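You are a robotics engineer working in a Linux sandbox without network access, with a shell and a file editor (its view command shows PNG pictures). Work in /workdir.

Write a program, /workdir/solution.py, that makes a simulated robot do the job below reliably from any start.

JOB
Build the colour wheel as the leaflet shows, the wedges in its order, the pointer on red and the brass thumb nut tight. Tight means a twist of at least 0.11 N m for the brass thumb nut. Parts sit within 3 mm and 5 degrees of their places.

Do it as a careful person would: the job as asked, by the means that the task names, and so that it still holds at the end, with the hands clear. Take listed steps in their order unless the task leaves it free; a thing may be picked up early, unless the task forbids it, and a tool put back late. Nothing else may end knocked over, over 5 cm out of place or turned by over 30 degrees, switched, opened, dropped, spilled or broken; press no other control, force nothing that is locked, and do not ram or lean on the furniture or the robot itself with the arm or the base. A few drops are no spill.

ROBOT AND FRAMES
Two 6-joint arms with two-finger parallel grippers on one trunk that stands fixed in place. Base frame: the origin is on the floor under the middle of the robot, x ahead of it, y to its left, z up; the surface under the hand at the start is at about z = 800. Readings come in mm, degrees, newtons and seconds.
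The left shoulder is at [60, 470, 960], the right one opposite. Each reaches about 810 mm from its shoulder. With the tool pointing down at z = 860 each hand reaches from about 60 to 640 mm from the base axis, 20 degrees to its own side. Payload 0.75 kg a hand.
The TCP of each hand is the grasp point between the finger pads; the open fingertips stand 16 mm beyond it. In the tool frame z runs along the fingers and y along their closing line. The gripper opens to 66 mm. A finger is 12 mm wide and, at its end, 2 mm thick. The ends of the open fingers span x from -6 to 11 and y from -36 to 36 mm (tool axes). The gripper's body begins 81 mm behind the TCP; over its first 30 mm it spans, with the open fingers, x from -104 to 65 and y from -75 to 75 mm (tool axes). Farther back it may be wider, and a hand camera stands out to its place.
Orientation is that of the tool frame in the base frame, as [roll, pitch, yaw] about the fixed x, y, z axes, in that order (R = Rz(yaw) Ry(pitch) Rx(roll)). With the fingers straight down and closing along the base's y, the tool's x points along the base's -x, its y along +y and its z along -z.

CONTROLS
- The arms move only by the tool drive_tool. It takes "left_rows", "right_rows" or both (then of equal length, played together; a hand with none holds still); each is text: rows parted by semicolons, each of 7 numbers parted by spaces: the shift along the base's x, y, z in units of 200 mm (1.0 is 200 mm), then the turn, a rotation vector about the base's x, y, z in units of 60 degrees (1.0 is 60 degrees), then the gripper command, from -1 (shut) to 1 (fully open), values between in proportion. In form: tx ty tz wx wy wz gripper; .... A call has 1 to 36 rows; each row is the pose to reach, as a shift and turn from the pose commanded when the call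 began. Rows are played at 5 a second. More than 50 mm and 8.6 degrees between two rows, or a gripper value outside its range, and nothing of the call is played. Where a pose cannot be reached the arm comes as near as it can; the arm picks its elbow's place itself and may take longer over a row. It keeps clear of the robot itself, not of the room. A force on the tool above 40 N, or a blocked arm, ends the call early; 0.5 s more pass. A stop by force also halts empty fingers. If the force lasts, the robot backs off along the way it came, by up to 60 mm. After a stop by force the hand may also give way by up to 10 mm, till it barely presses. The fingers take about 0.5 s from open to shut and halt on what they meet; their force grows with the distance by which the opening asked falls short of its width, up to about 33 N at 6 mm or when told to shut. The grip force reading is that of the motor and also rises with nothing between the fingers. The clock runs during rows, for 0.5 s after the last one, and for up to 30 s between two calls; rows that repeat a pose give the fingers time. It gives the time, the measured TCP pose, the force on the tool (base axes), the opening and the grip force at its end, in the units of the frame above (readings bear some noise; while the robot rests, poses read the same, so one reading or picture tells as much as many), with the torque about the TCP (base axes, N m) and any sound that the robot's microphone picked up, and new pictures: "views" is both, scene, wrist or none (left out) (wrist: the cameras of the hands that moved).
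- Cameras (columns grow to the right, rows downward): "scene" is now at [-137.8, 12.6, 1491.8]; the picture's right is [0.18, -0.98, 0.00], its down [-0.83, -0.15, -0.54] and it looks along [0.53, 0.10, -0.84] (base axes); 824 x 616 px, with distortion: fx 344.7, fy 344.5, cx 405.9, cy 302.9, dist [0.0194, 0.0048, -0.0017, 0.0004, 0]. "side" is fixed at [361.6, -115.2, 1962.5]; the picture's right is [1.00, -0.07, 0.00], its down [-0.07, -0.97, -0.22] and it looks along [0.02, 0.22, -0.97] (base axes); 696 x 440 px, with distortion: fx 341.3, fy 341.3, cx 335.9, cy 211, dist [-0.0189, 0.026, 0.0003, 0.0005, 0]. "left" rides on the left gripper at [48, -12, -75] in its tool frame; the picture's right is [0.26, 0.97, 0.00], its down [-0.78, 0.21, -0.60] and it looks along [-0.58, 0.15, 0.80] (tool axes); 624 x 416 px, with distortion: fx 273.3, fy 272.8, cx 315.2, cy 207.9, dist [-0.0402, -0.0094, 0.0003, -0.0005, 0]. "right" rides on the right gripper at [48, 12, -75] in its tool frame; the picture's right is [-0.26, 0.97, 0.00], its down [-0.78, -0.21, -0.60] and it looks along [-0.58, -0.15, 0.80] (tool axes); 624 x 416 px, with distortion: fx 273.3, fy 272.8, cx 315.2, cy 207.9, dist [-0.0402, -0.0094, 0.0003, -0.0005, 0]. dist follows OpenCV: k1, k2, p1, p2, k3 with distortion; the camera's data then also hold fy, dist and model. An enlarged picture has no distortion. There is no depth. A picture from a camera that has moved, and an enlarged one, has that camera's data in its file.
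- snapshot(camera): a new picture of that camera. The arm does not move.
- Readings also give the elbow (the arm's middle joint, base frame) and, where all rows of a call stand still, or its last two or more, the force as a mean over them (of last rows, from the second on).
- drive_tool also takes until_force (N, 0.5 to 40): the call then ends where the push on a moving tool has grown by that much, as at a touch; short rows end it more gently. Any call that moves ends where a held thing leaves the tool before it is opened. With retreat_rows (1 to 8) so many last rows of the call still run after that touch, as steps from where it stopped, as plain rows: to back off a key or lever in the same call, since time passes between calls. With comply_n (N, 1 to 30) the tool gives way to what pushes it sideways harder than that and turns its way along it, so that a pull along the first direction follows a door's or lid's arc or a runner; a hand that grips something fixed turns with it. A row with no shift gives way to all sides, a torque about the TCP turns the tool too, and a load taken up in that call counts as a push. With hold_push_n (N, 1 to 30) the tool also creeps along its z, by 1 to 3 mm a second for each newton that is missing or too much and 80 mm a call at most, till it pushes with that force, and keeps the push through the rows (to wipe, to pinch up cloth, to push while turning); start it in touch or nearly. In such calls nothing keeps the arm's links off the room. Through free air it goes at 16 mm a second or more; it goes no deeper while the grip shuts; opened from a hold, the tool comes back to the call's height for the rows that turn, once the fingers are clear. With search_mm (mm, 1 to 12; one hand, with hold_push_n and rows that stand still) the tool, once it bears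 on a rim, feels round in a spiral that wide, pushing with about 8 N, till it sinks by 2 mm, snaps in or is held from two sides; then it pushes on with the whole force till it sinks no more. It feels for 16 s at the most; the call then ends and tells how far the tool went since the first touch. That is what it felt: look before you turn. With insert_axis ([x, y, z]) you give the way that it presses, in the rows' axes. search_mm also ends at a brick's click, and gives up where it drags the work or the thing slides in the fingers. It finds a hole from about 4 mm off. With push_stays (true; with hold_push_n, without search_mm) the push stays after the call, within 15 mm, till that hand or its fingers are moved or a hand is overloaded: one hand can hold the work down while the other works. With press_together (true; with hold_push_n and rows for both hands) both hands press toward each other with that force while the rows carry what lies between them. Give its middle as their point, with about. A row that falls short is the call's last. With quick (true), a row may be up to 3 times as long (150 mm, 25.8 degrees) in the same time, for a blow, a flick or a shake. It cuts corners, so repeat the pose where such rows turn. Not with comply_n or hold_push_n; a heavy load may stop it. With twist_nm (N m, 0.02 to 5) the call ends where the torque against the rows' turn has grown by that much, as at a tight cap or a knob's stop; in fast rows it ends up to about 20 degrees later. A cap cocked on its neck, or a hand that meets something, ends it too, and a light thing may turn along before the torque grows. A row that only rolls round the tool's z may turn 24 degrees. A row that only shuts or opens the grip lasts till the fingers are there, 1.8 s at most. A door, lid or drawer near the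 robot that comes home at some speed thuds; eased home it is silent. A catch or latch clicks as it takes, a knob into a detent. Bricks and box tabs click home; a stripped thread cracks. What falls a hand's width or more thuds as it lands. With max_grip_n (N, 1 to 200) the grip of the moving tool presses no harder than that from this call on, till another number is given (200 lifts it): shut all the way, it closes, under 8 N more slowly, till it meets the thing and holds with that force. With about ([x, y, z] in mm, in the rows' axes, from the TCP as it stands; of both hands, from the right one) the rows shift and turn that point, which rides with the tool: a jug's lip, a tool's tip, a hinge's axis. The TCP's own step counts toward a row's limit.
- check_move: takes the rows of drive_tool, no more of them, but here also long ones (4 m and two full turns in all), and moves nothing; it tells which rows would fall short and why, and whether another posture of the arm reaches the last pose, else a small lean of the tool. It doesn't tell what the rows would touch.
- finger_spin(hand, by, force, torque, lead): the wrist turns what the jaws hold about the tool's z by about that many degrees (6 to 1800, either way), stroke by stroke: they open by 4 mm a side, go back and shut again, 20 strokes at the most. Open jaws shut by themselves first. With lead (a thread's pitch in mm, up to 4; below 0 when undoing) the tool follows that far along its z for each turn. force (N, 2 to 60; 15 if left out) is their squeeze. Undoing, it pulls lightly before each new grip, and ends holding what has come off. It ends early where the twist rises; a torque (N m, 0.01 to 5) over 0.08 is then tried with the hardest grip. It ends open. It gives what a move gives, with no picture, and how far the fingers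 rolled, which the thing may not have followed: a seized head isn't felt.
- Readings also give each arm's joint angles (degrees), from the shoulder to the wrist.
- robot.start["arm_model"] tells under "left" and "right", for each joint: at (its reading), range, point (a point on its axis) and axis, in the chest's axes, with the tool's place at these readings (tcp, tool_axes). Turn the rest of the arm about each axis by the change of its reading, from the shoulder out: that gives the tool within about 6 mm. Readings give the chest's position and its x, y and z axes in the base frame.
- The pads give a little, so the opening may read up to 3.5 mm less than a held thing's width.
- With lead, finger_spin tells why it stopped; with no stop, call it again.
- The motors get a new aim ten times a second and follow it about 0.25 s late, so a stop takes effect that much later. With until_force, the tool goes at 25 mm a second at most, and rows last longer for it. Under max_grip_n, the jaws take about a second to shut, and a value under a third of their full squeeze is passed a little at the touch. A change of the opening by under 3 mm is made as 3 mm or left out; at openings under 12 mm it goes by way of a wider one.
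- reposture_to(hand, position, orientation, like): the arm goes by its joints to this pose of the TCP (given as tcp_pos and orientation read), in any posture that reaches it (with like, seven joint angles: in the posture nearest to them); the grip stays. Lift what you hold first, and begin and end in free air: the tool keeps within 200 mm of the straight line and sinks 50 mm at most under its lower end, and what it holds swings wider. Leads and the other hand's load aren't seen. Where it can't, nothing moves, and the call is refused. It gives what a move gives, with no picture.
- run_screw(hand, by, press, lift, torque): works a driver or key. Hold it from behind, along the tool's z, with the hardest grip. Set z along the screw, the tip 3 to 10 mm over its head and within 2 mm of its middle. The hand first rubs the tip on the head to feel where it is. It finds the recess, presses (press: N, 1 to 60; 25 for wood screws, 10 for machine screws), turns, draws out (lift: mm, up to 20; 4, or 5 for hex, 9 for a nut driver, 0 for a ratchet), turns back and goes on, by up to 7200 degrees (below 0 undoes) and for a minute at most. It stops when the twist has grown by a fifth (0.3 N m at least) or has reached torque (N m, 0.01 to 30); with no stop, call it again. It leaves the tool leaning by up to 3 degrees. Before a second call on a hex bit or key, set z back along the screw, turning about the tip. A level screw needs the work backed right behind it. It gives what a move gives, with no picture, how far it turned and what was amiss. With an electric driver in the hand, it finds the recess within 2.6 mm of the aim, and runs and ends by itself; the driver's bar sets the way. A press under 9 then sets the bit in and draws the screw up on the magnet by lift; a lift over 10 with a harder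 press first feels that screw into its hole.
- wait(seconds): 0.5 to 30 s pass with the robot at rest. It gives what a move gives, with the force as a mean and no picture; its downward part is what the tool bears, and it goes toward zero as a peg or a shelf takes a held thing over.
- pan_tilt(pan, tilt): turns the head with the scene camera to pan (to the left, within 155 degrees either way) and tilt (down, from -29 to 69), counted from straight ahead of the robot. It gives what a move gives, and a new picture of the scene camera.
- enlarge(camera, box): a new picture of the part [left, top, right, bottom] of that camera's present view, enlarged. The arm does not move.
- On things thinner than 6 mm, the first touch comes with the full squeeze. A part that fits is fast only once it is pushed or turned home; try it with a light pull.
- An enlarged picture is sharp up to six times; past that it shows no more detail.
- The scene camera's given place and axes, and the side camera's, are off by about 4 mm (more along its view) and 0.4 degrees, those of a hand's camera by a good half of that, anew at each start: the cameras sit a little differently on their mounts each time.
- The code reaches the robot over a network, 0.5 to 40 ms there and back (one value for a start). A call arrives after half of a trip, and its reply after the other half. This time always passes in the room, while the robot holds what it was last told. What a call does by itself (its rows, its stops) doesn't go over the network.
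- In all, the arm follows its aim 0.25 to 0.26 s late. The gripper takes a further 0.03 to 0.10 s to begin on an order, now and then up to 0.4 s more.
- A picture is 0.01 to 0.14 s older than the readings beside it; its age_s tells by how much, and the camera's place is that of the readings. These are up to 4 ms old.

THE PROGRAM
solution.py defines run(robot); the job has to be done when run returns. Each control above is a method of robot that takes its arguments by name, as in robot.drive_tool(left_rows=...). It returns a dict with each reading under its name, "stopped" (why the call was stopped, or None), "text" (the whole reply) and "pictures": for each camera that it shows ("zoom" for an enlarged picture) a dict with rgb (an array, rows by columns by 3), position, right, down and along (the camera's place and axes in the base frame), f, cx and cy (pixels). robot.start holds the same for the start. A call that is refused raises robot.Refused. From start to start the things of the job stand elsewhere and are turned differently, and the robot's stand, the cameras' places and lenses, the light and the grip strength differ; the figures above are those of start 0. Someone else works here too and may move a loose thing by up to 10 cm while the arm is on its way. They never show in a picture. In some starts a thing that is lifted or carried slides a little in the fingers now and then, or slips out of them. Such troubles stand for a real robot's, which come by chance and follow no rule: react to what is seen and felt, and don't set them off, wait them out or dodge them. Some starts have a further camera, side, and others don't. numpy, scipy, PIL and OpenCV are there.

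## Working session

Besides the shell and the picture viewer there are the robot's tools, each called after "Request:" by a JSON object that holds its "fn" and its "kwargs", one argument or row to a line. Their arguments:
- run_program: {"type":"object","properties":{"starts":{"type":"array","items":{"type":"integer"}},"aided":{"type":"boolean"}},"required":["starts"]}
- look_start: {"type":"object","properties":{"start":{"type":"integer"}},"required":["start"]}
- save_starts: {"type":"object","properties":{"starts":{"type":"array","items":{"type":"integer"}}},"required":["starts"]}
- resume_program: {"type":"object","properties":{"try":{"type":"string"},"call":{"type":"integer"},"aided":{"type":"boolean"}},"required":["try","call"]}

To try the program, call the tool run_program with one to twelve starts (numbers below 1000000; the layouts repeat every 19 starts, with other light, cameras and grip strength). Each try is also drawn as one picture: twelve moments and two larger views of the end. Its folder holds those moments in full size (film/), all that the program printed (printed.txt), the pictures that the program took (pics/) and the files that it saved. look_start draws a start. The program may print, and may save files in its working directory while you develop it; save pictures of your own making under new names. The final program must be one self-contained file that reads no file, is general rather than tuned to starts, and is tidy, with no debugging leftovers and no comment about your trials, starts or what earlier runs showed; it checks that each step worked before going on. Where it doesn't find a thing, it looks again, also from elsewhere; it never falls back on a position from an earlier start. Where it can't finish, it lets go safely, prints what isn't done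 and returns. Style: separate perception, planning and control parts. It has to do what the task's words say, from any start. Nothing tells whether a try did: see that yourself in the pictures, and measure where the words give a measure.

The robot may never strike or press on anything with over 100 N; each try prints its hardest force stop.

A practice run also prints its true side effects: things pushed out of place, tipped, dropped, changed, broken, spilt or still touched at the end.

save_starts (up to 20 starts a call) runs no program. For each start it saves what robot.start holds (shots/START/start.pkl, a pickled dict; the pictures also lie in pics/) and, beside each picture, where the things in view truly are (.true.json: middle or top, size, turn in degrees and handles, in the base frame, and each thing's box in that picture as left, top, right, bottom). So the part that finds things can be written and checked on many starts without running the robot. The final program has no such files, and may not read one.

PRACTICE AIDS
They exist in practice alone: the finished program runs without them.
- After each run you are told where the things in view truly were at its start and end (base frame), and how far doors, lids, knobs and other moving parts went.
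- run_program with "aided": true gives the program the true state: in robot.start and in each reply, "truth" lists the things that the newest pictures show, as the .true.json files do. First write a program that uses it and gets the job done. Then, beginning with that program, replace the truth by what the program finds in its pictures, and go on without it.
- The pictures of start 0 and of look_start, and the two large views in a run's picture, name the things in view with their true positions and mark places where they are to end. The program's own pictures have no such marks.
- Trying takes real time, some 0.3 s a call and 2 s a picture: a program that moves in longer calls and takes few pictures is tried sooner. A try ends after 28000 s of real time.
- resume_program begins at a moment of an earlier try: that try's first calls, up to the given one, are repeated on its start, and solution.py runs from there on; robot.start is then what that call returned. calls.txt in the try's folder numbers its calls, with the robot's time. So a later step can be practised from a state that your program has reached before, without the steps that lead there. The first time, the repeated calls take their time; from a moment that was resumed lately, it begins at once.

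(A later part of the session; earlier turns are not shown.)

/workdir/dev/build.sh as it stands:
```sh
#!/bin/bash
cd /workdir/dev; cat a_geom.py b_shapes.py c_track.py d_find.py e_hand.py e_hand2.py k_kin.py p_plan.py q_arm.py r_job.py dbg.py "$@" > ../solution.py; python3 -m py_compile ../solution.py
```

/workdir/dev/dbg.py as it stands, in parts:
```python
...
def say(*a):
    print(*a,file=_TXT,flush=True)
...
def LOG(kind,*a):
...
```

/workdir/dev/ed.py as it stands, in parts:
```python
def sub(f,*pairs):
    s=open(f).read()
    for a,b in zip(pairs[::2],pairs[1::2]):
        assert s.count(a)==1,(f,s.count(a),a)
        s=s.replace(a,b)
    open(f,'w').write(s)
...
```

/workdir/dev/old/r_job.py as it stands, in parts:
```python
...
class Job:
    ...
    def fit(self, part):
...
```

```bash
cd /workdir && sed -n 1760,2100p solution.py
```

```text
        fit = fit_flat(view, board, guess, 105, (-2, 0, 2))
        if fit.support > 0.45:
            scene.board = flattened(fit.pose, guess[2, 3])
        return head

    def survey_parts(self, head):
        """Find the loose parts with the head, unless they still show where they were seen before."""
        scene = self.scene
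        views = [self.zoom(head, apply(scene.board, [20, 270 * side, 0]), (160, 210, 0)) for side in (1, -1)]
        for part in scene.parts:
            if part.on_tray is None and part is not self.load:
                merit, fit = max((detect(view, part, scene) for view in views), key=lambda found: found[0])
                if merit > 0.55 and (part.pose is None or merit > 0.15 + max(
                        best_fit(view, part, [part.pose], 12, [9, 9, 5, 4, 4, 4])[0] for view in views)):
                    part.pose = fit.pose

    # --- with a hand --------------------------------------------------------

    def find_camera(self, arm):
        """Find how the hand's camera sits, from its view of the fingers against the bare bench."""
        best = 0.0
        for x, y in ((-40, 540), (0, 470), (-40, 600)):
            self.travel(arm, shift(self.scene.board[0, 3] + x, y * arm.side, 900) @ DOWN)
            mount, score = find_mount(arm.look(), arm.given_mount, arm.gap)
            if score > best:
                arm.mount, best = mount, score
            if score > 0.42:
                return

    def calibrate(self, arm):
        """Find where the hand truly is, from a view of the whole tray."""
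        if arm not in self.calibrated:
            self.see_tray(arm, self.look_from_above(arm, self.scene.tray[:3, 3], 120), windows=(25,))
            self.calibrated.append(arm)

    def see_tray(self, arm, view, covers=(), windows=(8, 20)):
        covers = list(covers) + ([(self.load.solid, arm.tool @ self.held)] if self.load else [])
        for window in windows:
            fit = track_tray(view, self.scene, covers, window)
            if fit.support > 0.48 and fit.count >= 25:
                arm.kin.calibrate(arm.read, self.scene.tray @ inverse(fit.pose) @ arm.tool)
                if arm.kin.is_plausible():
                    return arm.place(view)
                break
        self.calibrated = []
        raise Trouble("the base is not where it was")

    def keep_up_with_tray(self, arm):
        """Where the hand has not moved, what has changed in its picture is the tray's place."""
        view = arm.look()
        fit = follow_tray(view, self.scene)
        if fit.support < 0.42:
            raise Trouble("the base is not where it was")
        self.scene.tray = flattened(fit.pose, self.scene.tray[2, 3])

    def see_part(self, arm, part, window):
        """Look at a loose part; gives how it differs from what was believed, or None."""
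        view = arm.look(part.pose[:3, 3] if part.solid is NUT else None, window + 18)
        covers = [(TRAY, self.scene.tray)] * self.scene.over_tray(part)
        merit, fit = track_part(view, part, part.pose, window, covers)
        if merit < 0.5:
            return None
        moved = same_way_round(part, fit.pose, part.pose) @ inverse(part.pose)
        part.pose = moved @ part.pose
        return moved

    def see_neighbours(self, arm, part, offset):
        """Look at the loose parts around one; those out of sight are taken to be off as it was."""
        near = [other for other in self.scene.parts if other is not part and other.on_tray is None
                and other.pose is not None and np.linalg.norm((other.pose - part.pose)[:3, 3]) < 115]
        view = arm.look() if near else None
        for other in near:
            merit, fit = track_part(view, other, shift(offset) @ other.pose, 14.0)
            other.pose = fit.pose if merit > 0.62 else shift(offset) @ other.pose

    def see_load(self, arm, view=None, search=False):
        if view is None or self.load.solid is NUT:
            view = arm.look((arm.tool @ self.held)[:3, 3] if self.load.solid is NUT else None, 24)
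        merit, fit = track_held(view, self.load, arm.tool, self.held, search)
        if merit > 0.35:
            self.held = fit.pose
        return merit > 0.35

    def lookouts(self, near):
        """Pictures in which a missing part may show: from nearby, from the head, from all over."""
        if self.busy and np.linalg.norm(self.busy.tool[:2, 3] - near[:2]) < 150:
            yield self.busy.look()
            yield self.look_from_above(self.busy, near, 140)
        middles = [apply(self.scene.board, [30, y, 10]) for y in (-520, -260, 0, 260, 520)]
        middles.sort(key=lambda middle: np.linalg.norm(middle - near))
        head = self.look_ahead()
        for middle in middles:
            yield self.zoom(head, middle, (190, 180, 0))
        for middle in middles:
            for aside in (-65, 65):
                yield self.look_from_above(self.nearest_arm(middle), middle + [0, aside, 0], 150)

    def sightings(self, part):
        """Poses at which a part may be, the likeliest first."""
        near = (self.scene.board if part.pose is None else part.pose)[:3, 3]
        if part.pose is not None:
            yield part.pose
        for view in self.lookouts(near):
            merit, fit = detect(view, part, self.scene)
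            if merit < 0.72:
                merit, fit = max((merit, fit), detect(view, part, self.scene, thorough=True),
                                 key=lambda found: found[0])
            if merit > 0.55:
                yield fit.pose


# =============================================================================
# Control: the job
# =============================================================================

MOST_STEPS = 110
MOST_PICKS = 12
MOST_STROKES = 18
POINTER_PLAY = 2.8
ENGAGED = 8.0
RUNNING_GRIP = 16
STROKE = 310.0
WANTED_TWIST, LEAST_TWIST = 0.26, 0.21


class Job(Station):
    """Builds the wheel step by step, choosing each step from what has been seen."""

    def __init__(self, robot):
        super().__init__(robot)
        self.hub, self.pointer, self.nut = self.scene.parts[-3:]
        self.picks = {part.name: 0 for part in self.scene.parts}
        self.ready = self.inspected = self.tight = self.troubled = False
        self.home = None

    def next_step(self):
        missing = [part for part in self.scene.parts if part.on_tray is None]
        if self.troubled:
            return self.recover
        if not self.ready:
            return self.get_ready
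        if self.load:
            return self.place
        if self.pointer_askew():
            return self.align_pointer
        if missing and (missing[0] is not self.hub or self.inspected):
            if missing[0] is self.hub and self.home is None:
                return self.draw_near
            return lambda: self.pick(missing[0])
        if not missing and not self.tight:
            return self.tighten
        return None if self.inspected else self.inspect

    def build(self):
        for _ in range(MOST_STEPS):
            step = self.next_step()
            if step is None or max(self.picks.values()) > MOST_PICKS:
                return
            try:
                step()
            except (Trouble, self.robot.Refused) as trouble:
                print(f"Trying again: {trouble}")
                self.troubled = True

    def undone(self):
        jobs = [f"put on the {part}" for part in self.scene.parts if part.on_tray is None]
        jobs += ["turn the pointer to red"] * self.pointer_askew()
        jobs += ["tighten the nut"] * (not self.tight)
        return jobs or ["check the wheel"] * (not self.inspected)

    def pointer_askew(self):
        place = self.pointer.on_tray
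        return place is not None and bool(abs(yaw_of(place)) > POINTER_PLAY)

    def get_ready(self):
        for arm in self.arms:
            arm.regain_aim()
            self.busy = arm
            self.park()
        self.survey()
        for arm in self.arms:
            self.find_camera(arm)
            self.calibrate(arm)
        self.survey_parts(self.survey())
        self.ready = len(self.calibrated) == len(self.arms)

    def inspect(self):
        """Check with the head that everything on the tray is in its place."""
        _, view, tray = self.find_tray()
        self.inspected = True
        for part in self.scene.parts:
            covered = part is self.hub and self.pointer.on_tray is not None
            if part.on_tray is not None and not covered:
                place = seen_on_tray(view, self.scene, part, tray)
                self.note_place(part, self.second_look(part) if place is None else place)
                self.inspected &= part.on_tray is not None

    def second_look(self, part):
        """Look from close above before taking a part to be out of its place."""
        arm = self.nearest_arm(self.scene.pose_of(part)[:3, 3])
        self.calibrate(arm)
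        view = self.look_from_above(arm, self.scene.pose_of(part)[:3, 3], 90)
        self.see_tray(arm, view)
        return seen_on_tray(view, self.scene, part, self.scene.tray, 2.7)

    def note_place(self, part, place):
        if place is None:
            print(f"The {part} does not sit in its place.")
            part.pose = self.scene.pose_of(part)
        part.on_tray = place

    # --- when something has gone wrong --------------------------------------

    def get_clear(self):
        """Lift the working hand off whatever it touches, with its load if it still has that."""
        arm = self.busy
        if self.load and arm.gap < 3.0:
            print(f"The {self.load} has slipped from the fingers.")
            self.load.pose, self.load = arm.tool @ self.held, None
        if not self.load and arm.grip < 0 and arm.gap > 3.0:
            arm.set_gap(arm.gap + 10)
        arm.rise(35)
        if not arm.aim_known:
            arm.regain_aim()
        if not self.load:
            arm.set_gap(FULL_GAP)

    def recover(self):
        self.inspected = False
        if self.busy:
            self.get_clear()
            if self.load and not self.see_load(self.busy, search=True):
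                self.shed()
        if self.ready:
            self.survey_parts(self.survey())
            if not self.load:
                self.inspect()
        self.troubled = False

    def shed(self):
        """Put down what the fingers hold, on the nearest free spot, however it lies in them."""
        arm, part = self.busy, self.load
        spot = Planner(self.scene, self.arms, part).free_spot(arm)
        upright_tool = shift(*spot[:2], BOARD_Z + TIP_Z + 14) @ turn_z(yaw_of(arm.tool @ DOWN)) @ DOWN
        tool = arm.kin.within_reach(upright_tool)
        self.travel(arm, shift(45 * UP) @ tool)
        arm.line(tool, 4.0, free=False)
        self.let_go(arm, 20, 45)

    def leave(self):
        """Let go safely and take the hands away."""
        for _ in range(3):
            try:
                if self.busy and self.troubled:
                    self.get_clear()
                if self.load:
                    self.shed()
                return self.park()
            except (Trouble, self.robot.Refused):
                self.troubled = True

    # --- picking ------------------------------------------------------------

    def close_in(self, part):
        """Bring a hand over the part and look; gives the step that takes it, or None."""
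        for _ in range(3):
            step = Planner(self.scene, self.arms, part).from_rest()
            if step.arm is None:
                return None
            if self.scene.over_tray(part):
                self.calibrate(step.arm)
            self.travel(step.arm, step.take @ shift(0, 0, -55))
            if self.scene.over_tray(part):
                self.see_tray(step.arm, step.arm.look(), [(part.solid, part.pose)])
            before = part.pose[:3, 3]
            if self.see_part(step.arm, part, 22.0) is None:
                return None
            self.see_neighbours(step.arm, part, part.pose[:3, 3] - before)
            again = Planner(self.scene, self.arms, part).picking(step.arm, step.grasp, like=step.take)
            if again.cost < step.cost + 1.5:
                break
        return again if again.arm else None

    def pick(self, part):
        self.picks[part.name] += 1
        for part.pose in self.sightings(part):
            step = self.close_in(part)
            if step:
                part.takes.append(step.take)
                return self.grasp(part, step)
        self.picks[part.name] += MOST_PICKS // 3
        raise Trouble(f"the {part} is not to be found within reach")

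    def grasp(self, part, step):
        arm = step.arm
        arm.line(arm.kin.within_reach(step.take @ shift(0, 0, -24), 9.0))
        moved = self.see_part(arm, part, 6.0)
        if moved is None or np.linalg.norm(rotvec_of(moved)) > 20:
            raise Trouble(f"the {part} is no longer where it was")
        take = shift(apply(moved, step.take[:3, 3]) - step.take[:3, 3]) @ step.take
        if step.gap < FULL_GAP - 3:
            arm.set_gap(step.gap)
        arm.line(take, 5.0, free=False)
        if (take - arm.tool)[:3, 3] @ take[:3, 2] < 5.0:
            arm.settle(take, 1.2, 2)
        else:
            arm.bear(0.0)
        arm.shut(200 if step.grasp.firm else 12)
        if abs(arm.gap - step.grasp.width + 1.5) > (5 if step.grasp.firm else 14):
            arm.set_gap(step.gap)
            raise Trouble(f"the fingers missed the {part}")
        self.load, self.held = part, inverse(step.grasp.tool)
        on_post = np.linalg.norm((part.pose - self.scene.tray)[:2, 3]) < 10
        off_post = self.scene.tray[2, 3] + POST_TOP + 8 - part.solid.lowest(part.pose)
        arm.rise(max(25, off_post) if on_post else 25)
        if not self.see_load(arm, search=True):
            raise Trouble(f"the {part} is not in the fingers as it should be")
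        part.takes.clear()

    # --- placing ------------------------------------------------------------

    def place(self):
        arm, part = self.busy, self.load
        grasp = Grasp(part.solid, inverse(self.held), arm.gap)
        step = Planner(self.scene, self.arms, part).from_hand(arm, grasp)
        if step.arm is None:
            return self.shed()
        if step.spot is not None:
            return self.set_down(arm, step.spot)
        self.calibrate(arm)
        self.inspected = False
        {WEDGE: self.insert_wedge, NUT: self.start_nut}.get(part.solid, self.stack)(arm, step)

    def let_go(self, arm, play, height):
        arm.set_gap(arm.gap + play)
        self.load.pose, self.load = arm.tool @ self.held, None
        self.withdraw(arm, height)

    def withdraw(self, arm, height):
        arm.rise(height)
        arm.set_gap(FULL_GAP)
```

```bash
cd /workdir && sed -n 2100,2400p solution.py
```

```text
        arm.set_gap(FULL_GAP)

    def set_down(self, arm, spot):
        part, tool = self.load, spot @ inverse(self.held)
        self.travel(arm, shift(24 * UP) @ tool)
        arm.line(shift(-1.0 * UP) @ tool, 5.0, free=False)
        self.let_go(arm, 14, 35)
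        part.pose, part.set_downs = levelled(spot), part.set_downs + 1
        part.pose[2, 3] += BOARD_Z - part.solid.lowest(part.pose)

    def tool_for(self, entry):
        """Where the tool is when its load is at that pose relative to its seat."""
        return self.scene.tray @ self.load.seat @ entry @ inverse(self.held)

    def line_up(self, arm, entry, tolerance):
        """Look at the tray and the load, and bring the load to that pose relative to its seat."""
        view, before = arm.look(), self.held
        if not self.see_load(arm, view) or np.linalg.norm(difference(self.held, before)[1]) > 12:
            raise Trouble(f"the {self.load} has slid in the fingers")
        self.see_tray(arm, view)
        goal = self.tool_for(entry)
        if arm.kin.spare_reach(goal) < 3:
            raise Trouble(f"the {self.load} is not held so that it reaches its place")
        arm.line(goal, 4.0)
        arm.settle(goal, tolerance)

    def press_to(self, arm, entry, speed=3.0):
        """Move the load in touch with the tray; gives how far off it stays, in its seat's axes."""
        goal = self.tool_for(entry)
        arm.line(goal, speed, free=False)
        return ((arm.tool - goal) @ self.held)[:3, 3] @ (self.scene.tray @ self.load.seat)[:3, :3]

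    def insert_wedge(self, arm, step):
        """Narrow end down into the wide part of the pocket, slide inward, then lay it flat."""
        part, tilt = self.load, tilt_of(step.entry)
        play = entry_play(tilt)
        self.travel(arm, self.tool_for(wedge_entry(tilt, play, 32)))
        self.line_up(arm, wedge_entry(tilt, play, 10), 1.2)
        self.line_up(arm, wedge_entry(tilt, play, 8.5), 1.0)
        flattest = next((angle for angle in np.arange(0.0, tilt)
                         if arm.kin.spare_reach(self.tool_for(wedge_entry(angle))) > 8), tilt)
        for inward in (1.5, 3.5):
            floor = self.press_to(arm, wedge_entry(tilt, play, -0.5))[2] - 0.5
            self.press_to(arm, wedge_entry(tilt, -inward, floor + 0.8), 2.0)
            outward, _, high = self.press_to(arm, wedge_entry(flattest, -inward, -1.0))
            if outward - inward < 1.5 + part.jams and high < 7.0:
                self.let_go(arm, 9, 35)
                return self.check_seat(arm, part)
            self.press_to(arm, wedge_entry(tilt, play, 6.0))
        part.jams += 1
        raise Trouble(f"the {part} did not go into its pocket")

    def lower_over_post(self, arm, entry, ledges):
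        """Lower the load past ledges of the post, feeling round where it catches on one."""
        bottom = self.load.solid.lowest(self.load.seat)
        top = POST_TOP - bottom
        self.travel(arm, self.tool_for(shift(0, 0, top + 18) @ entry))
        self.line_up(arm, shift(0, 0, top + 4.5) @ entry, 1.1)
        self.line_up(arm, shift(0, 0, top + 3.5) @ entry, 0.7)
        offsets = [np.zeros(3)] + [radius * heading(a) for radius in (1.3, 2.4) for a in range(0, 360, 60)]
        for ledge in ledges:
            below = shift(0, 0, ledge - ENGAGED - bottom)
            give = np.zeros(3)
            for offset in offsets:
                give = self.press_to(arm, shift(offset - give * [0.8, 0.8, 0]) @ below @ entry)
                if give[2] < 5.5:
                    break
            else:
                raise Trouble(f"the {self.load} caught on the post")

    def stack(self, arm, step):
        """Lower the part on the post; where it binds, let it slide the rest of the way."""
        part = self.load
        self.lower_over_post(arm, step.entry, (POST_TOP, POST_SHOULDER))
        rest = POST_SHOULDER - ENGAGED - part.solid.lowest(part.seat)
        for height in np.linspace(rest, 0, int(rest / 10) + 2)[1:]:
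            if self.press_to(arm, shift(0, 0, height) @ step.entry)[2] > 5.0:
                break
        self.let_go(arm, 9, POST_TOP - part.seat[2, 3] + 20)
        self.check_seat(arm, part)

    def check_seat(self, arm, part):
        """Look with the hand whether the part sits right; in doubt, inspect the whole wheel."""
        part.on_tray = part.seat if part.on_tray is None else part.on_tray
        view = arm.look()
        self.see_tray(arm, view)
        place = seen_on_tray(view, self.scene, part, self.scene.tray, 2.3)
        if place is None:
            self.inspect()
        else:
            part.on_tray = place

    def align_pointer(self):
        """Turn the pointer toward red by shutting the fingers around its tip."""
        if self.tight:
            arm = self.go_to_nut()
            self.loosen(arm)
            self.withdraw(arm, 30)
        self.inspected = False
        yaw = yaw_of(self.pointer.on_tray)
        wanted = turn_z(yaw - np.clip(yaw, -24, 24)) @ self.pointer.seat
        step = Planner(self.scene, self.arms, self.pointer).nudging(self.scene.tray @ wanted)
        if step.arm is None:
            raise Trouble("the pointer's tip is out of reach")
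        arm = step.arm
        self.calibrate(arm)
        self.travel(arm, step.take @ shift(0, 0, -36))
        self.see_tray(arm, arm.look())
        arm.line(step.take, 4.0)
        arm.settle(step.take, 0.7, weights=(1, 1, 1, 0.4, 0.4, 0.4))
        arm.shut(10)
        arm.set_gap(26)
        self.withdraw(arm, 40)
        self.pointer.on_tray = wanted
        self.check_seat(arm, self.pointer)

    # --- moving the wheel ---------------------------------------------------

    def draw_near(self):
        """Bring the post within upright reach of an arm, if it stands too far off for that."""
        self.home = self.scene.tray
        arm = self.nearest_arm(self.home[:3, 3])
        goal = berth(self.scene, arm.kin)
        for _ in range(3):
            move, rotvec = difference(goal, self.scene.tray)
            if np.linalg.norm(move) < 12 and abs(rotvec[2]) < 7:
                return
            self.slide_wheel(arm, WEDGE_HEIGHT + 7.0, goal)
            self.find_tray()

    def slide_wheel(self, arm, height, goal):
        """Take the wheel by what is on its axis at that height, and slide and turn it to the goal."""
        self.inspected = False
        start, end = apply(self.scene.tray, height * UP), apply(goal, height * UP)
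        upright = max((upright_over(arm.kin, point, 0) for point in (start, end)), key=lean_of)
        take = make_pose(upright[:3, :3], start) @ shift(-PAD_X, 0, -TIP_Z)
        self.calibrate(arm)
        self.travel(arm, shift(40 * UP) @ take)
        arm.set_gap(42)
        self.see_tray(arm, arm.look())
        arm.line(take, 5.0)
        arm.settle(take, 1.2, 2)
        arm.shut()
        carry, self.scene.tray = goal @ inverse(self.scene.tray), goal
        arm.line(shift(-1.0 * UP) @ carry @ take, 4.0, free=False)
        arm.set_gap(42)
        self.withdraw(arm, 40)

    # --- the nut ------------------------------------------------------------

    def start_nut(self, arm, step):
        """Set the nut on the post and give it its first part of a turn."""
        self.lower_over_post(arm, step.entry, (POST_TOP,))
        down = shift(0, 0, THREAD_LENGTH - 2.0) @ step.entry
        turning = [self.tool_for(down @ turn_z(-angle)) for angle in np.arange(0, step.sweep + 1, 7.5)]
        self.load, self.nut.on_tray = None, shift(0, 0, THREAD_LENGTH) @ self.nut.seat
        arm.follow(turning, 30.0, free=False)
        self.release_nut(arm)

    def nut_height(self):
        return self.nut.on_tray[2, 3] - self.nut.seat[2, 3]

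    def nut_grasp(self, arm, wrist, pad_x):
        middle = self.scene.pose_of(self.nut)[:3, 3]
        depth = 2.6 + 2.4 * ramp(self.nut_height(), 2.5, 8.0)
        return upright_over(arm.kin, middle, wrist) @ shift(-pad_x, 0, depth - TIP_Z)

    def go_to_nut(self):
        """Bring the arm that can be the more upright there over the nut; gives that arm."""
        arm = min(self.arms, key=lambda arm: lean_of(self.nut_grasp(arm, 0, 0)) - 3 * (arm is self.busy))
        self.calibrate(arm)
        self.travel(arm, shift(26 * UP) @ self.nut_grasp(arm, -STROKE / 2, 0))
        arm.set_gap(38)
        self.see_tray(arm, arm.look())
        return arm

    def grip_nut(self, arm, wrist, pad_x, force):
        """Take the nut on the post, at that roll of the wrist and with its axis through the nut."""
        arm.roll_to(wrist)
        self.keep_up_with_tray(arm)
        view = arm.look(self.scene.pose_of(self.nut)[:3, 3], 24)
        self.note_place(self.nut, seen_on_tray(view, self.scene, self.nut, self.scene.tray))
        if self.nut.on_tray is None:
            raise Trouble("the nut is not on the post")
        goal = self.nut_grasp(arm, wrist, pad_x)
        for _ in range(3):
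            arm.line(shift(0.8 * UP) @ goal, 4.0)
            arm.settle(goal, 1.0, 4, weights=(1, 1, 0.9, 0.4, 0.4, 0.05))
            if abs((arm.tool - goal)[2, 3]) < 2.5:
                break
        arm.shut(force)
        if abs(arm.gap - 2 * NUT_RADIUS + 1) > 3:
            raise Trouble("the fingers missed the nut")

    def release_nut(self, arm):
        if arm.aim_known:
            arm.bear(-8.0)
        arm.set_gap(37)
        arm.rise(4.5)
        if not arm.aim_known:
            arm.rise(20)
            arm.regain_aim()

    def clear_of_pointer(self, arm):
        pointer_top = POINTER.highest(self.scene.pose_of(self.pointer))
        return lowest_finger(arm.tool, arm.gap) > pointer_top + 4.5

    def tighten(self):
        """Run the nut down stroke by stroke, with a light grip so that the base stays put."""
        self.inspected = False
        arm, heights = self.go_to_nut(), []
        for _ in range(MOST_STROKES):
            self.grip_nut(arm, -STROKE / 2, 0.8, RUNNING_GRIP)
            arm.bear(-1.0 - 0.35 * lean_of(arm.tool))
            if not self.clear_of_pointer(arm):
                self.release_nut(arm)
                continue
            resists = arm.wind(STROKE, 0.09)
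            self.release_nut(arm)
            heights.append(self.nut_height())
            stalls = len(heights) > 2 and heights[-3] - heights[-1] < 0.8
            if heights[-1] < 5.5 and (resists or stalls):
                self.tight = self.prove_tight(arm)
            elif resists and stalls:
                self.loosen(arm)
            if self.tight:
                break
        else:
            self.picks[self.nut.name] += MOST_PICKS // 3
            raise Trouble("the nut does not get tight")
        self.withdraw(arm, 30)
        if np.linalg.norm((self.scene.tray - self.home)[:3, 3]) > 40:
            unturned = make_pose(self.scene.tray[:3, :3], self.home[:3, 3])
            self.slide_wheel(arm, self.nut.seat[2, 3] - 2.6, unturned)

    def prove_tight(self, arm):
        """With the hardest grip, turn on in small steps until the wrist bears the wanted twist."""
        self.grip_nut(arm, -15, 2.5, 200)
        arm.bear(6.0)
        twist = 0.0
        for _ in range(14):
            arm.roll(2.5, 8)
            twist = max(twist, arm.twist())
            if twist > WANTED_TWIST:
                break
        self.release_nut(arm)
        return twist > LEAST_TWIST

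    def loosen(self, arm):
        self.grip_nut(arm, 60, 1.5, 200)
        arm.bear(6.0 * self.tight)
        self.tight = False
        arm.roll(-120, 10)
        self.release_nut(arm)


def run(robot):
    job = Job(robot)
    job.build()
    job.leave()
    undone = job.undone()
    print("Not done: " + "; ".join(undone) + "." if undone else "The colour wheel is built.")
```

```bash
cd /workdir/dev && mkdir -p old/v26 && cp a_geom.py b_shapes.py c_track.py d_find.py e_hand.py e_hand2.py k_kin.py p_plan.py q_arm.py r_job.py z_run.py old/v26/ && cat ed.py && grep -n "Refused" r_job.py q_arm.py y0.py dbg.py && cat y0.py dbg.py && sed -n 385,415p ../solution.py
```

```text
def sub(f,*pairs):
    s=open(f).read()
    for a,b in zip(pairs[::2],pairs[1::2]):
        assert s.count(a)==1,(f,s.count(a),a)
        s=s.replace(a,b)
    open(f,'w').write(s)
def between(f,a,b,new):
    s=open(f).read(); i=s.index(a); j=s.index(b,i) if b else len(s); open(f,'w').write(s[:i]+new+s[j:])
r_job.py:268:            except (Trouble, self.robot.Refused) as trouble:
r_job.py:367:            except (Trouble, self.robot.Refused):
dbg.py:56:    def __init__(s,robot,n=0): s._r=robot; s.n=n; s.start=robot.start; s.Refused=robot.Refused
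def run(robot):
    job=Job(Spy(robot)); finish(job)
    if LEAFLET:
        p=robot.pan_tilt(pan=0,tilt=35)['pictures']['scene']; h=View(p); x,y=job.scene.board[:2,3]
        cv2.imwrite('leaflet.jpg',job.zoom(h,np.array([x+480,y,960.]),(40,330,170)).raw['rgb'][:,:,::-1])
LEAFLET=False
import pickle,time,traceback
np.set_printoptions(precision=1,suppress=True,linewidth=220)
_N=[0]; _TXT=open('log.txt','w'); _CLOCK=[0]
def say(*a):
    print(*a,file=_TXT,flush=True)
def tname(part): return {'hub':'grey hub','pointer':'white pointer','nut':'brass thumb nut'}.get(part.name,part.name+' wedge')
def _save(tag,view,models,extra=None):
    _N[0]+=1; n='d%03d_%s'%(_N[0],tag); im=np.ascontiguousarray(view.raw['rgb'][:,:,::-1]).copy()
    for v,m,T,col in models:
        for _,e,px,nr in m.visible(v,T):
            for u in px: cv2.circle(im,tuple(u.round().astype(int)),1,col,-1)
    cv2.imwrite(n+'.jpg',im)
    p=dict(view.raw); p['rgb']=cv2.imencode('.png',p['rgb'])[1]
    pickle.dump(dict(pic=p,pose=view.pose,covers=[c[1] for c in view.covers],**(extra or {})),open(n+'.pkl','wb')); return _N[0]
_vi=View.__init__
def _init(s,p): _vi(s,p); s.raw=p
View.__init__=_init
def D(a,b): d,w=difference(a,b); return '%s %s'%(d,w)
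def LOG(kind,*a):
    if kind=='survey': part,m,f=a; say('survey',part.name,'%.2f'%m,f and f.pose[:3,3],f and '%.0f'%tilt_of(f.pose))
    if kind=='plan':
        part,s=a; say('== plan',part.name,s.arm and s.arm.name,'%.1f'%s.cost,'take lean %.0f gap %.0f'%(lean_of(s.take),s.gap) if s.take is not None else '','spot %s tilt %.0f'%(s.spot[:3,3],tilt_of(s.spot)) if s.spot is not None else 'seat')
    if kind=='tray':
        j,arm,v,f,cov=a; n=_save('tray',v,[(v,j.scene.wheel(cov),f.pose,(0,255,0))],dict(tray=j.scene.tray,fit=f.pose,tool=arm.tool,on={p.name:p.on_tray for p in j.scene.parts},load=j.load and j.load.name,held=j.held)); say(n,'tray',arm.name[0],'%.2f %d'%(f.support,f.count),D(f.pose,j.scene.tray),'t',arm.reply['clock'])
    if kind=='part':
        arm,v,p,m,f=a; n=_save(p.name,v,[(v,model_of(p),f.pose,(0,255,0))],dict(name=p.name,prior=p.pose,fit=f.pose)); say(n,'part',p.name,'%.2f/%.2f'%(m,f.support),f.pose[:3,3],'tilt %.1f'%tilt_of(f.pose),D(f.pose,p.pose))
    if kind=='held':
        j,arm,v,m,f=a; n=_save('held_'+j.load.name,v,[(v,model_of(j.load),arm.tool@f.pose,(255,255,0))],dict(name=j.load.name,tool=arm.tool,prior=j.held,fit=f.pose)); say(n,'held','%.2f/%.2f %d'%(m,f.support,f.count),f.pose[:3,3],D(f.pose,j.held),'gap',arm.gap)
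    if kind=='at': arm,T=a; say('   at',D(arm.tool,T),'F',arm.reply[arm.name+'_ft_force'])
    if kind=='shut': arm,w=a; say('   shut',arm.gap,w,arm.reply[arm.name+'_grip_force'])
    if kind=='snap':
        j,arm,tag=a; v=arm.look(); cov=[(j.load.solid,arm.tool@j.held)]; f=track_tray(v,j.scene,cov); m,h=track_held(v,j.load,arm.tool,j.held,False)
        rel=inverse(f.pose@j.load.seat)@arm.tool@h.pose
        n=_save(tag,v,[(v,j.scene.wheel(cov),f.pose,(0,255,0)),(v,model_of(j.load),arm.tool@h.pose,(255,255,0))],dict(name=j.load.name,tray=f.pose,tool=arm.tool,held=h.pose,on={p.name:p.on_tray for p in j.scene.parts})); say(n,tag,'rel',D(rel,np.eye(4)),'traymove',(f.pose-j.scene.tray)[:3,3],'%.2f %.2f'%(f.support,m),'F',arm.reply[arm.name+'_ft_force'])
    if kind=='seat':
        v,sc,p,tray,cov,m,f,off=a; n=_save('seat_'+p.name,v,[(v,model_of(p,cov),f.pose,(0,255,0))],dict(name=p.name,tray=tray,fit=f.pose,on={p.name:p.on_tray for p in sc.parts})); say(n,'SEAT',p.name,'%.2f/%.2f'%(m,f.support),'off %.1f'%off,D(inverse(tray@p.seat)@f.pose,np.eye(4)))
    if kind=='wheel':
        j,v,f=a; n=_save('wheel',v,[(v,j.scene.wheel(),f.pose,(0,255,0))],dict(fit=f.pose,on={p.name:p.on_tray for p in j.scene.parts})); say(n,'wheel %.2f %d'%(f.support,f.count),f.pose[:3,3],'yaw %.1f'%yaw_of(f.pose))
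    if kind=='sighting':
        v,p,m,f=a; n=_save('sight_'+p.name,v,[(v,model_of(p),f.pose,(0,255,0))] if f else [],dict(name=p.name)); say(n,'sighting',p.name,'%.2f'%m,f and f.pose[:3,3],f and '%.0f'%tilt_of(f.pose))
    if kind=='pic':
        arm,tag=a; say(_save(tag,arm.look(),[]),tag)
    if kind=='step':
        j,s=a; checkpoint(j,s.__name__)
    if kind=='trouble': say('TROUBLE',a[0])
    if kind=='twist':
        arm,r=a; say('   twist %.3f %.3f'%tuple(r),'lag %.2f'%(arm.kin.solve(arm.aim)-arm.kin.solve(arm.read))[5],'Fz',arm.reply[arm.name+'_ft_force'][2],'gap',arm.gap,arm.tool[:3,3])
    if kind=='nut':
        arm,tag=a; r=arm.reply; h=arm.name; say('   nut',tag,'q6 %.0f lean %.1f Tw %.2f Fz %.1f gap %.1f'%(arm.kin.solve(arm.read)[5],lean_of(arm.tool),arm.read[:3,2]@r[h+'_torque'],r[h+'_ft_force'][2],arm.gap),arm.tool[:3,3])
    if kind in('twist','nut') and 'truth' in a[0].robot.start:
        arm=a[0]; r=arm.robot.snapshot(camera=arm.name); T={t['name'].split()[-1]:t for t in r.get('truth',[])}
        if 'nut' in T and 'base' in T: say('      TRUE q6 %.1f nut-base %.0f z %.0f base'%(arm.kin.solve(arm.read)[5],wrap(T['nut']['yaw']-T['base']['yaw']),T['nut']['centre'][2]),T['base']['centre'][:2],T['base']['yaw'],'ptr',T.get('pointer',{}).get('yaw'))
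    if kind=='say': say(*a)
CAP=[1100]
class Spy:
    def __init__(s,robot,n=0): s._r=robot; s.n=n; s.start=robot.start; s.Refused=robot.Refused
    def __getattr__(s,name):
        f=getattr(s._r,name)
        def g(**k):
            if s.n>CAP[0]: raise RuntimeError('call cap')
            r=f(**k); s.n+=1
            for key in r:
                if 'sound' in key or 'heard' in key: say('   SOUND',s.n,name,r[key])
            if r.get('stopped'): say('   STOP',s.n,name,r['stopped'])
            return r
        return g
def checkpoint(job,tag=''):
    st=dict(more=[dict(takes=p.takes,set_downs=p.set_downs) for p in job.scene.parts],parts=[(p.pose,p.on_tray) for p in job.scene.parts],tray=job.scene.tray,board=job.scene.board,busy=job.busy and job.busy.name,load=job.load and job.load.name,held=job.held,cal=[a.name for a in job.calibrated],
      extra={k:v for k,v in job.__dict__.items() if k not in('robot','scene','arms','busy','load','held','calibrated','hub','pointer','nut')},
      arms=[{**{k:v for k,v in a.__dict__.items() if k not in('robot','kin','lens','reply')},'kin':a.kin.__dict__,'lens':{**a.lens.raw,'rgb':a.lens.raw['rgb'].shape},'reply':{k:v for k,v in a.reply.items() if k!='pictures'}} for a in job.arms])
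    pickle.dump(st,open('ck_%d.pkl'%job.robot.n,'wb')); say('CHECKPOINT',job.robot.n,tag,'t',max(a.reply['clock'] for a in job.arms),'cpu %.0f'%time.process_time())
def restore(robot,run,n):
    import glob
    st=pickle.load(open(glob.glob('/workdir/runs/%s/ck_%d.pkl'%(run,n))[0],'rb')); job=Job.__new__(Job); job.robot=Spy(robot,n); job.scene=Scene(); job.arms=[]
    for p,(a,b) in zip(job.scene.parts,st['parts']): p.pose,p.on_tray=a,b
    [p.__dict__.update(x) for p,x in zip(job.scene.parts,st.get('more',[]))]; job.scene.tray,job.scene.board=st['tray'],st['board']; job.__dict__.update(st['extra']); job.hub,job.pointer,job.nut=job.scene.parts[-3:]
    for d in st['arms']:
        a=Arm.__new__(Arm); k=Kinematics.__new__(Kinematics); k.__dict__.update(d['kin']); a.__dict__.update(d); a.kin=k; a.lens=View({**d['lens'],'rgb':np.zeros(d['lens']['rgb'],np.uint8)}); a.robot=job.robot; job.arms.append(a)
    job.calibrated=[a for a in job.arms if a.name in st['cal']]
    job.busy={a.name:a for a in job.arms}.get(st['busy']); job.load={p.name:p for p in job.scene.parts}.get(st['load']); job.held=st['held']; return job
def finish(job):
    try: job.build()
    except Exception: say(traceback.format_exc()); print('CRASH'); job.troubled=True
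    job.leave(); print('undone',job.undone()); say('END undone',job.undone(),'cpu %.0f'%time.process_time())


def finger_poses(tool, gap):
    """Frames of the two fingers; the second is the mirror image of the first."""
    return [tool @ np.diag([1.0, side, 1.0, 1.0]) @ shift(0, gap / 2, 0) for side in (1, -1)]


# =============================================================================
# Perception: pictures, colours, and fitting solids to them
# =============================================================================

HUES = {"red": (-8, 10), "orange": (16, 33), "yellow": (44, 64), "green": (85, 125),
        "teal": (155, 190), "blue": (212, 232), "purple": (255, 305), "pink": (-40, -13),
        "nut": (34, 50)}


def ramp(value, zero, one):
    return np.clip((value - zero) / (one - zero), 0.0, 1.0)


def likeness(image, name):
    """From 0 to 1, how well each pixel's colour suits the named part."""
    hue, saturation, value = cv2.split(cv2.cvtColor(image / 255.0, cv2.COLOR_RGB2HSV))
    if name == "hub":
        return ramp(saturation, 0.38, 0.22) * ramp(value, 0.10, 0.25)
    if name == "pointer":
        return ramp(saturation, 0.40, 0.22) * ramp(value, 0.15, 0.60)
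    low, high = HUES[name]
    off = np.abs(wrap(hue - (low + high) / 2)) - (high - low) / 2
    suits = ramp(off, 7.0, 0.0) * ramp(value, 0.04, 0.10)
    if name == "orange":
```

```bash
cd /workdir/dev && sed -n 255,275p r_job.py && sed -n 356,370p r_job.py
```

```text
            return lambda: self.pick(missing[0])
        if not missing and not self.tight:
            return self.tighten
        return None if self.inspected else self.inspect

    def build(self):
        for _ in range(MOST_STEPS):
            step = self.next_step()
            if step is None or max(self.picks.values()) > MOST_PICKS:
                return
            LOG("step", self, step)
            try:
                step()
            except (Trouble, self.robot.Refused) as trouble:
                print(f"Trying again: {trouble}")
                LOG("trouble", trouble)
                self.troubled = True

    def undone(self):
        jobs = [f"put on the {part}" for part in self.scene.parts if part.on_tray is None]
        jobs += ["turn the pointer to red"] * self.pointer_askew()
        self.let_go(arm, 20, 45)

    def leave(self):
        """Let go safely and take the hands away."""
        for _ in range(3):
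            try:
                if self.busy and self.troubled:
                    self.get_clear()
                if self.load:
                    self.shed()
                return self.park()
            except (Trouble, self.robot.Refused):
                self.troubled = True

    # --- picking ------------------------------------------------------------
```

```bash
cd /workdir/dev && python3 - <<'E'
from ed import *
sub('r_job.py',
"""            except (Trouble, self.robot.Refused) as trouble:
                print(f"Trying again: {trouble}")
                LOG("trouble", trouble)
""","""            except self.setbacks as trouble:
                print(f"Trying again: {trouble}")
                LOG("trouble", trouble)
""",
"""            except (Trouble, self.robot.Refused):
                self.troubled = True
""","""            except self.setbacks:
                self.troubled = True
""",
"""        self.home = None

""","""        self.home = None
        self.setbacks = (Trouble, robot.Refused, ValueError, cv2.error)  # The last two: a failed fit.

""")
sub('dbg.py',"if kind=='trouble': say('TROUBLE',a[0])","if kind=='trouble': say('TROUBLE',a[0],'' if isinstance(a[0],Trouble) else traceback.format_exc())",
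"'hub','pointer','nut')},","'hub','pointer','nut','setbacks')},",
"job.hub,job.pointer,job.nut=job.scene.parts[-3:]","job.hub,job.pointer,job.nut=job.scene.parts[-3:]; job.setbacks=(Trouble,robot.Refused)")
E
./build.sh y0.py
```

```text
(no output)
```

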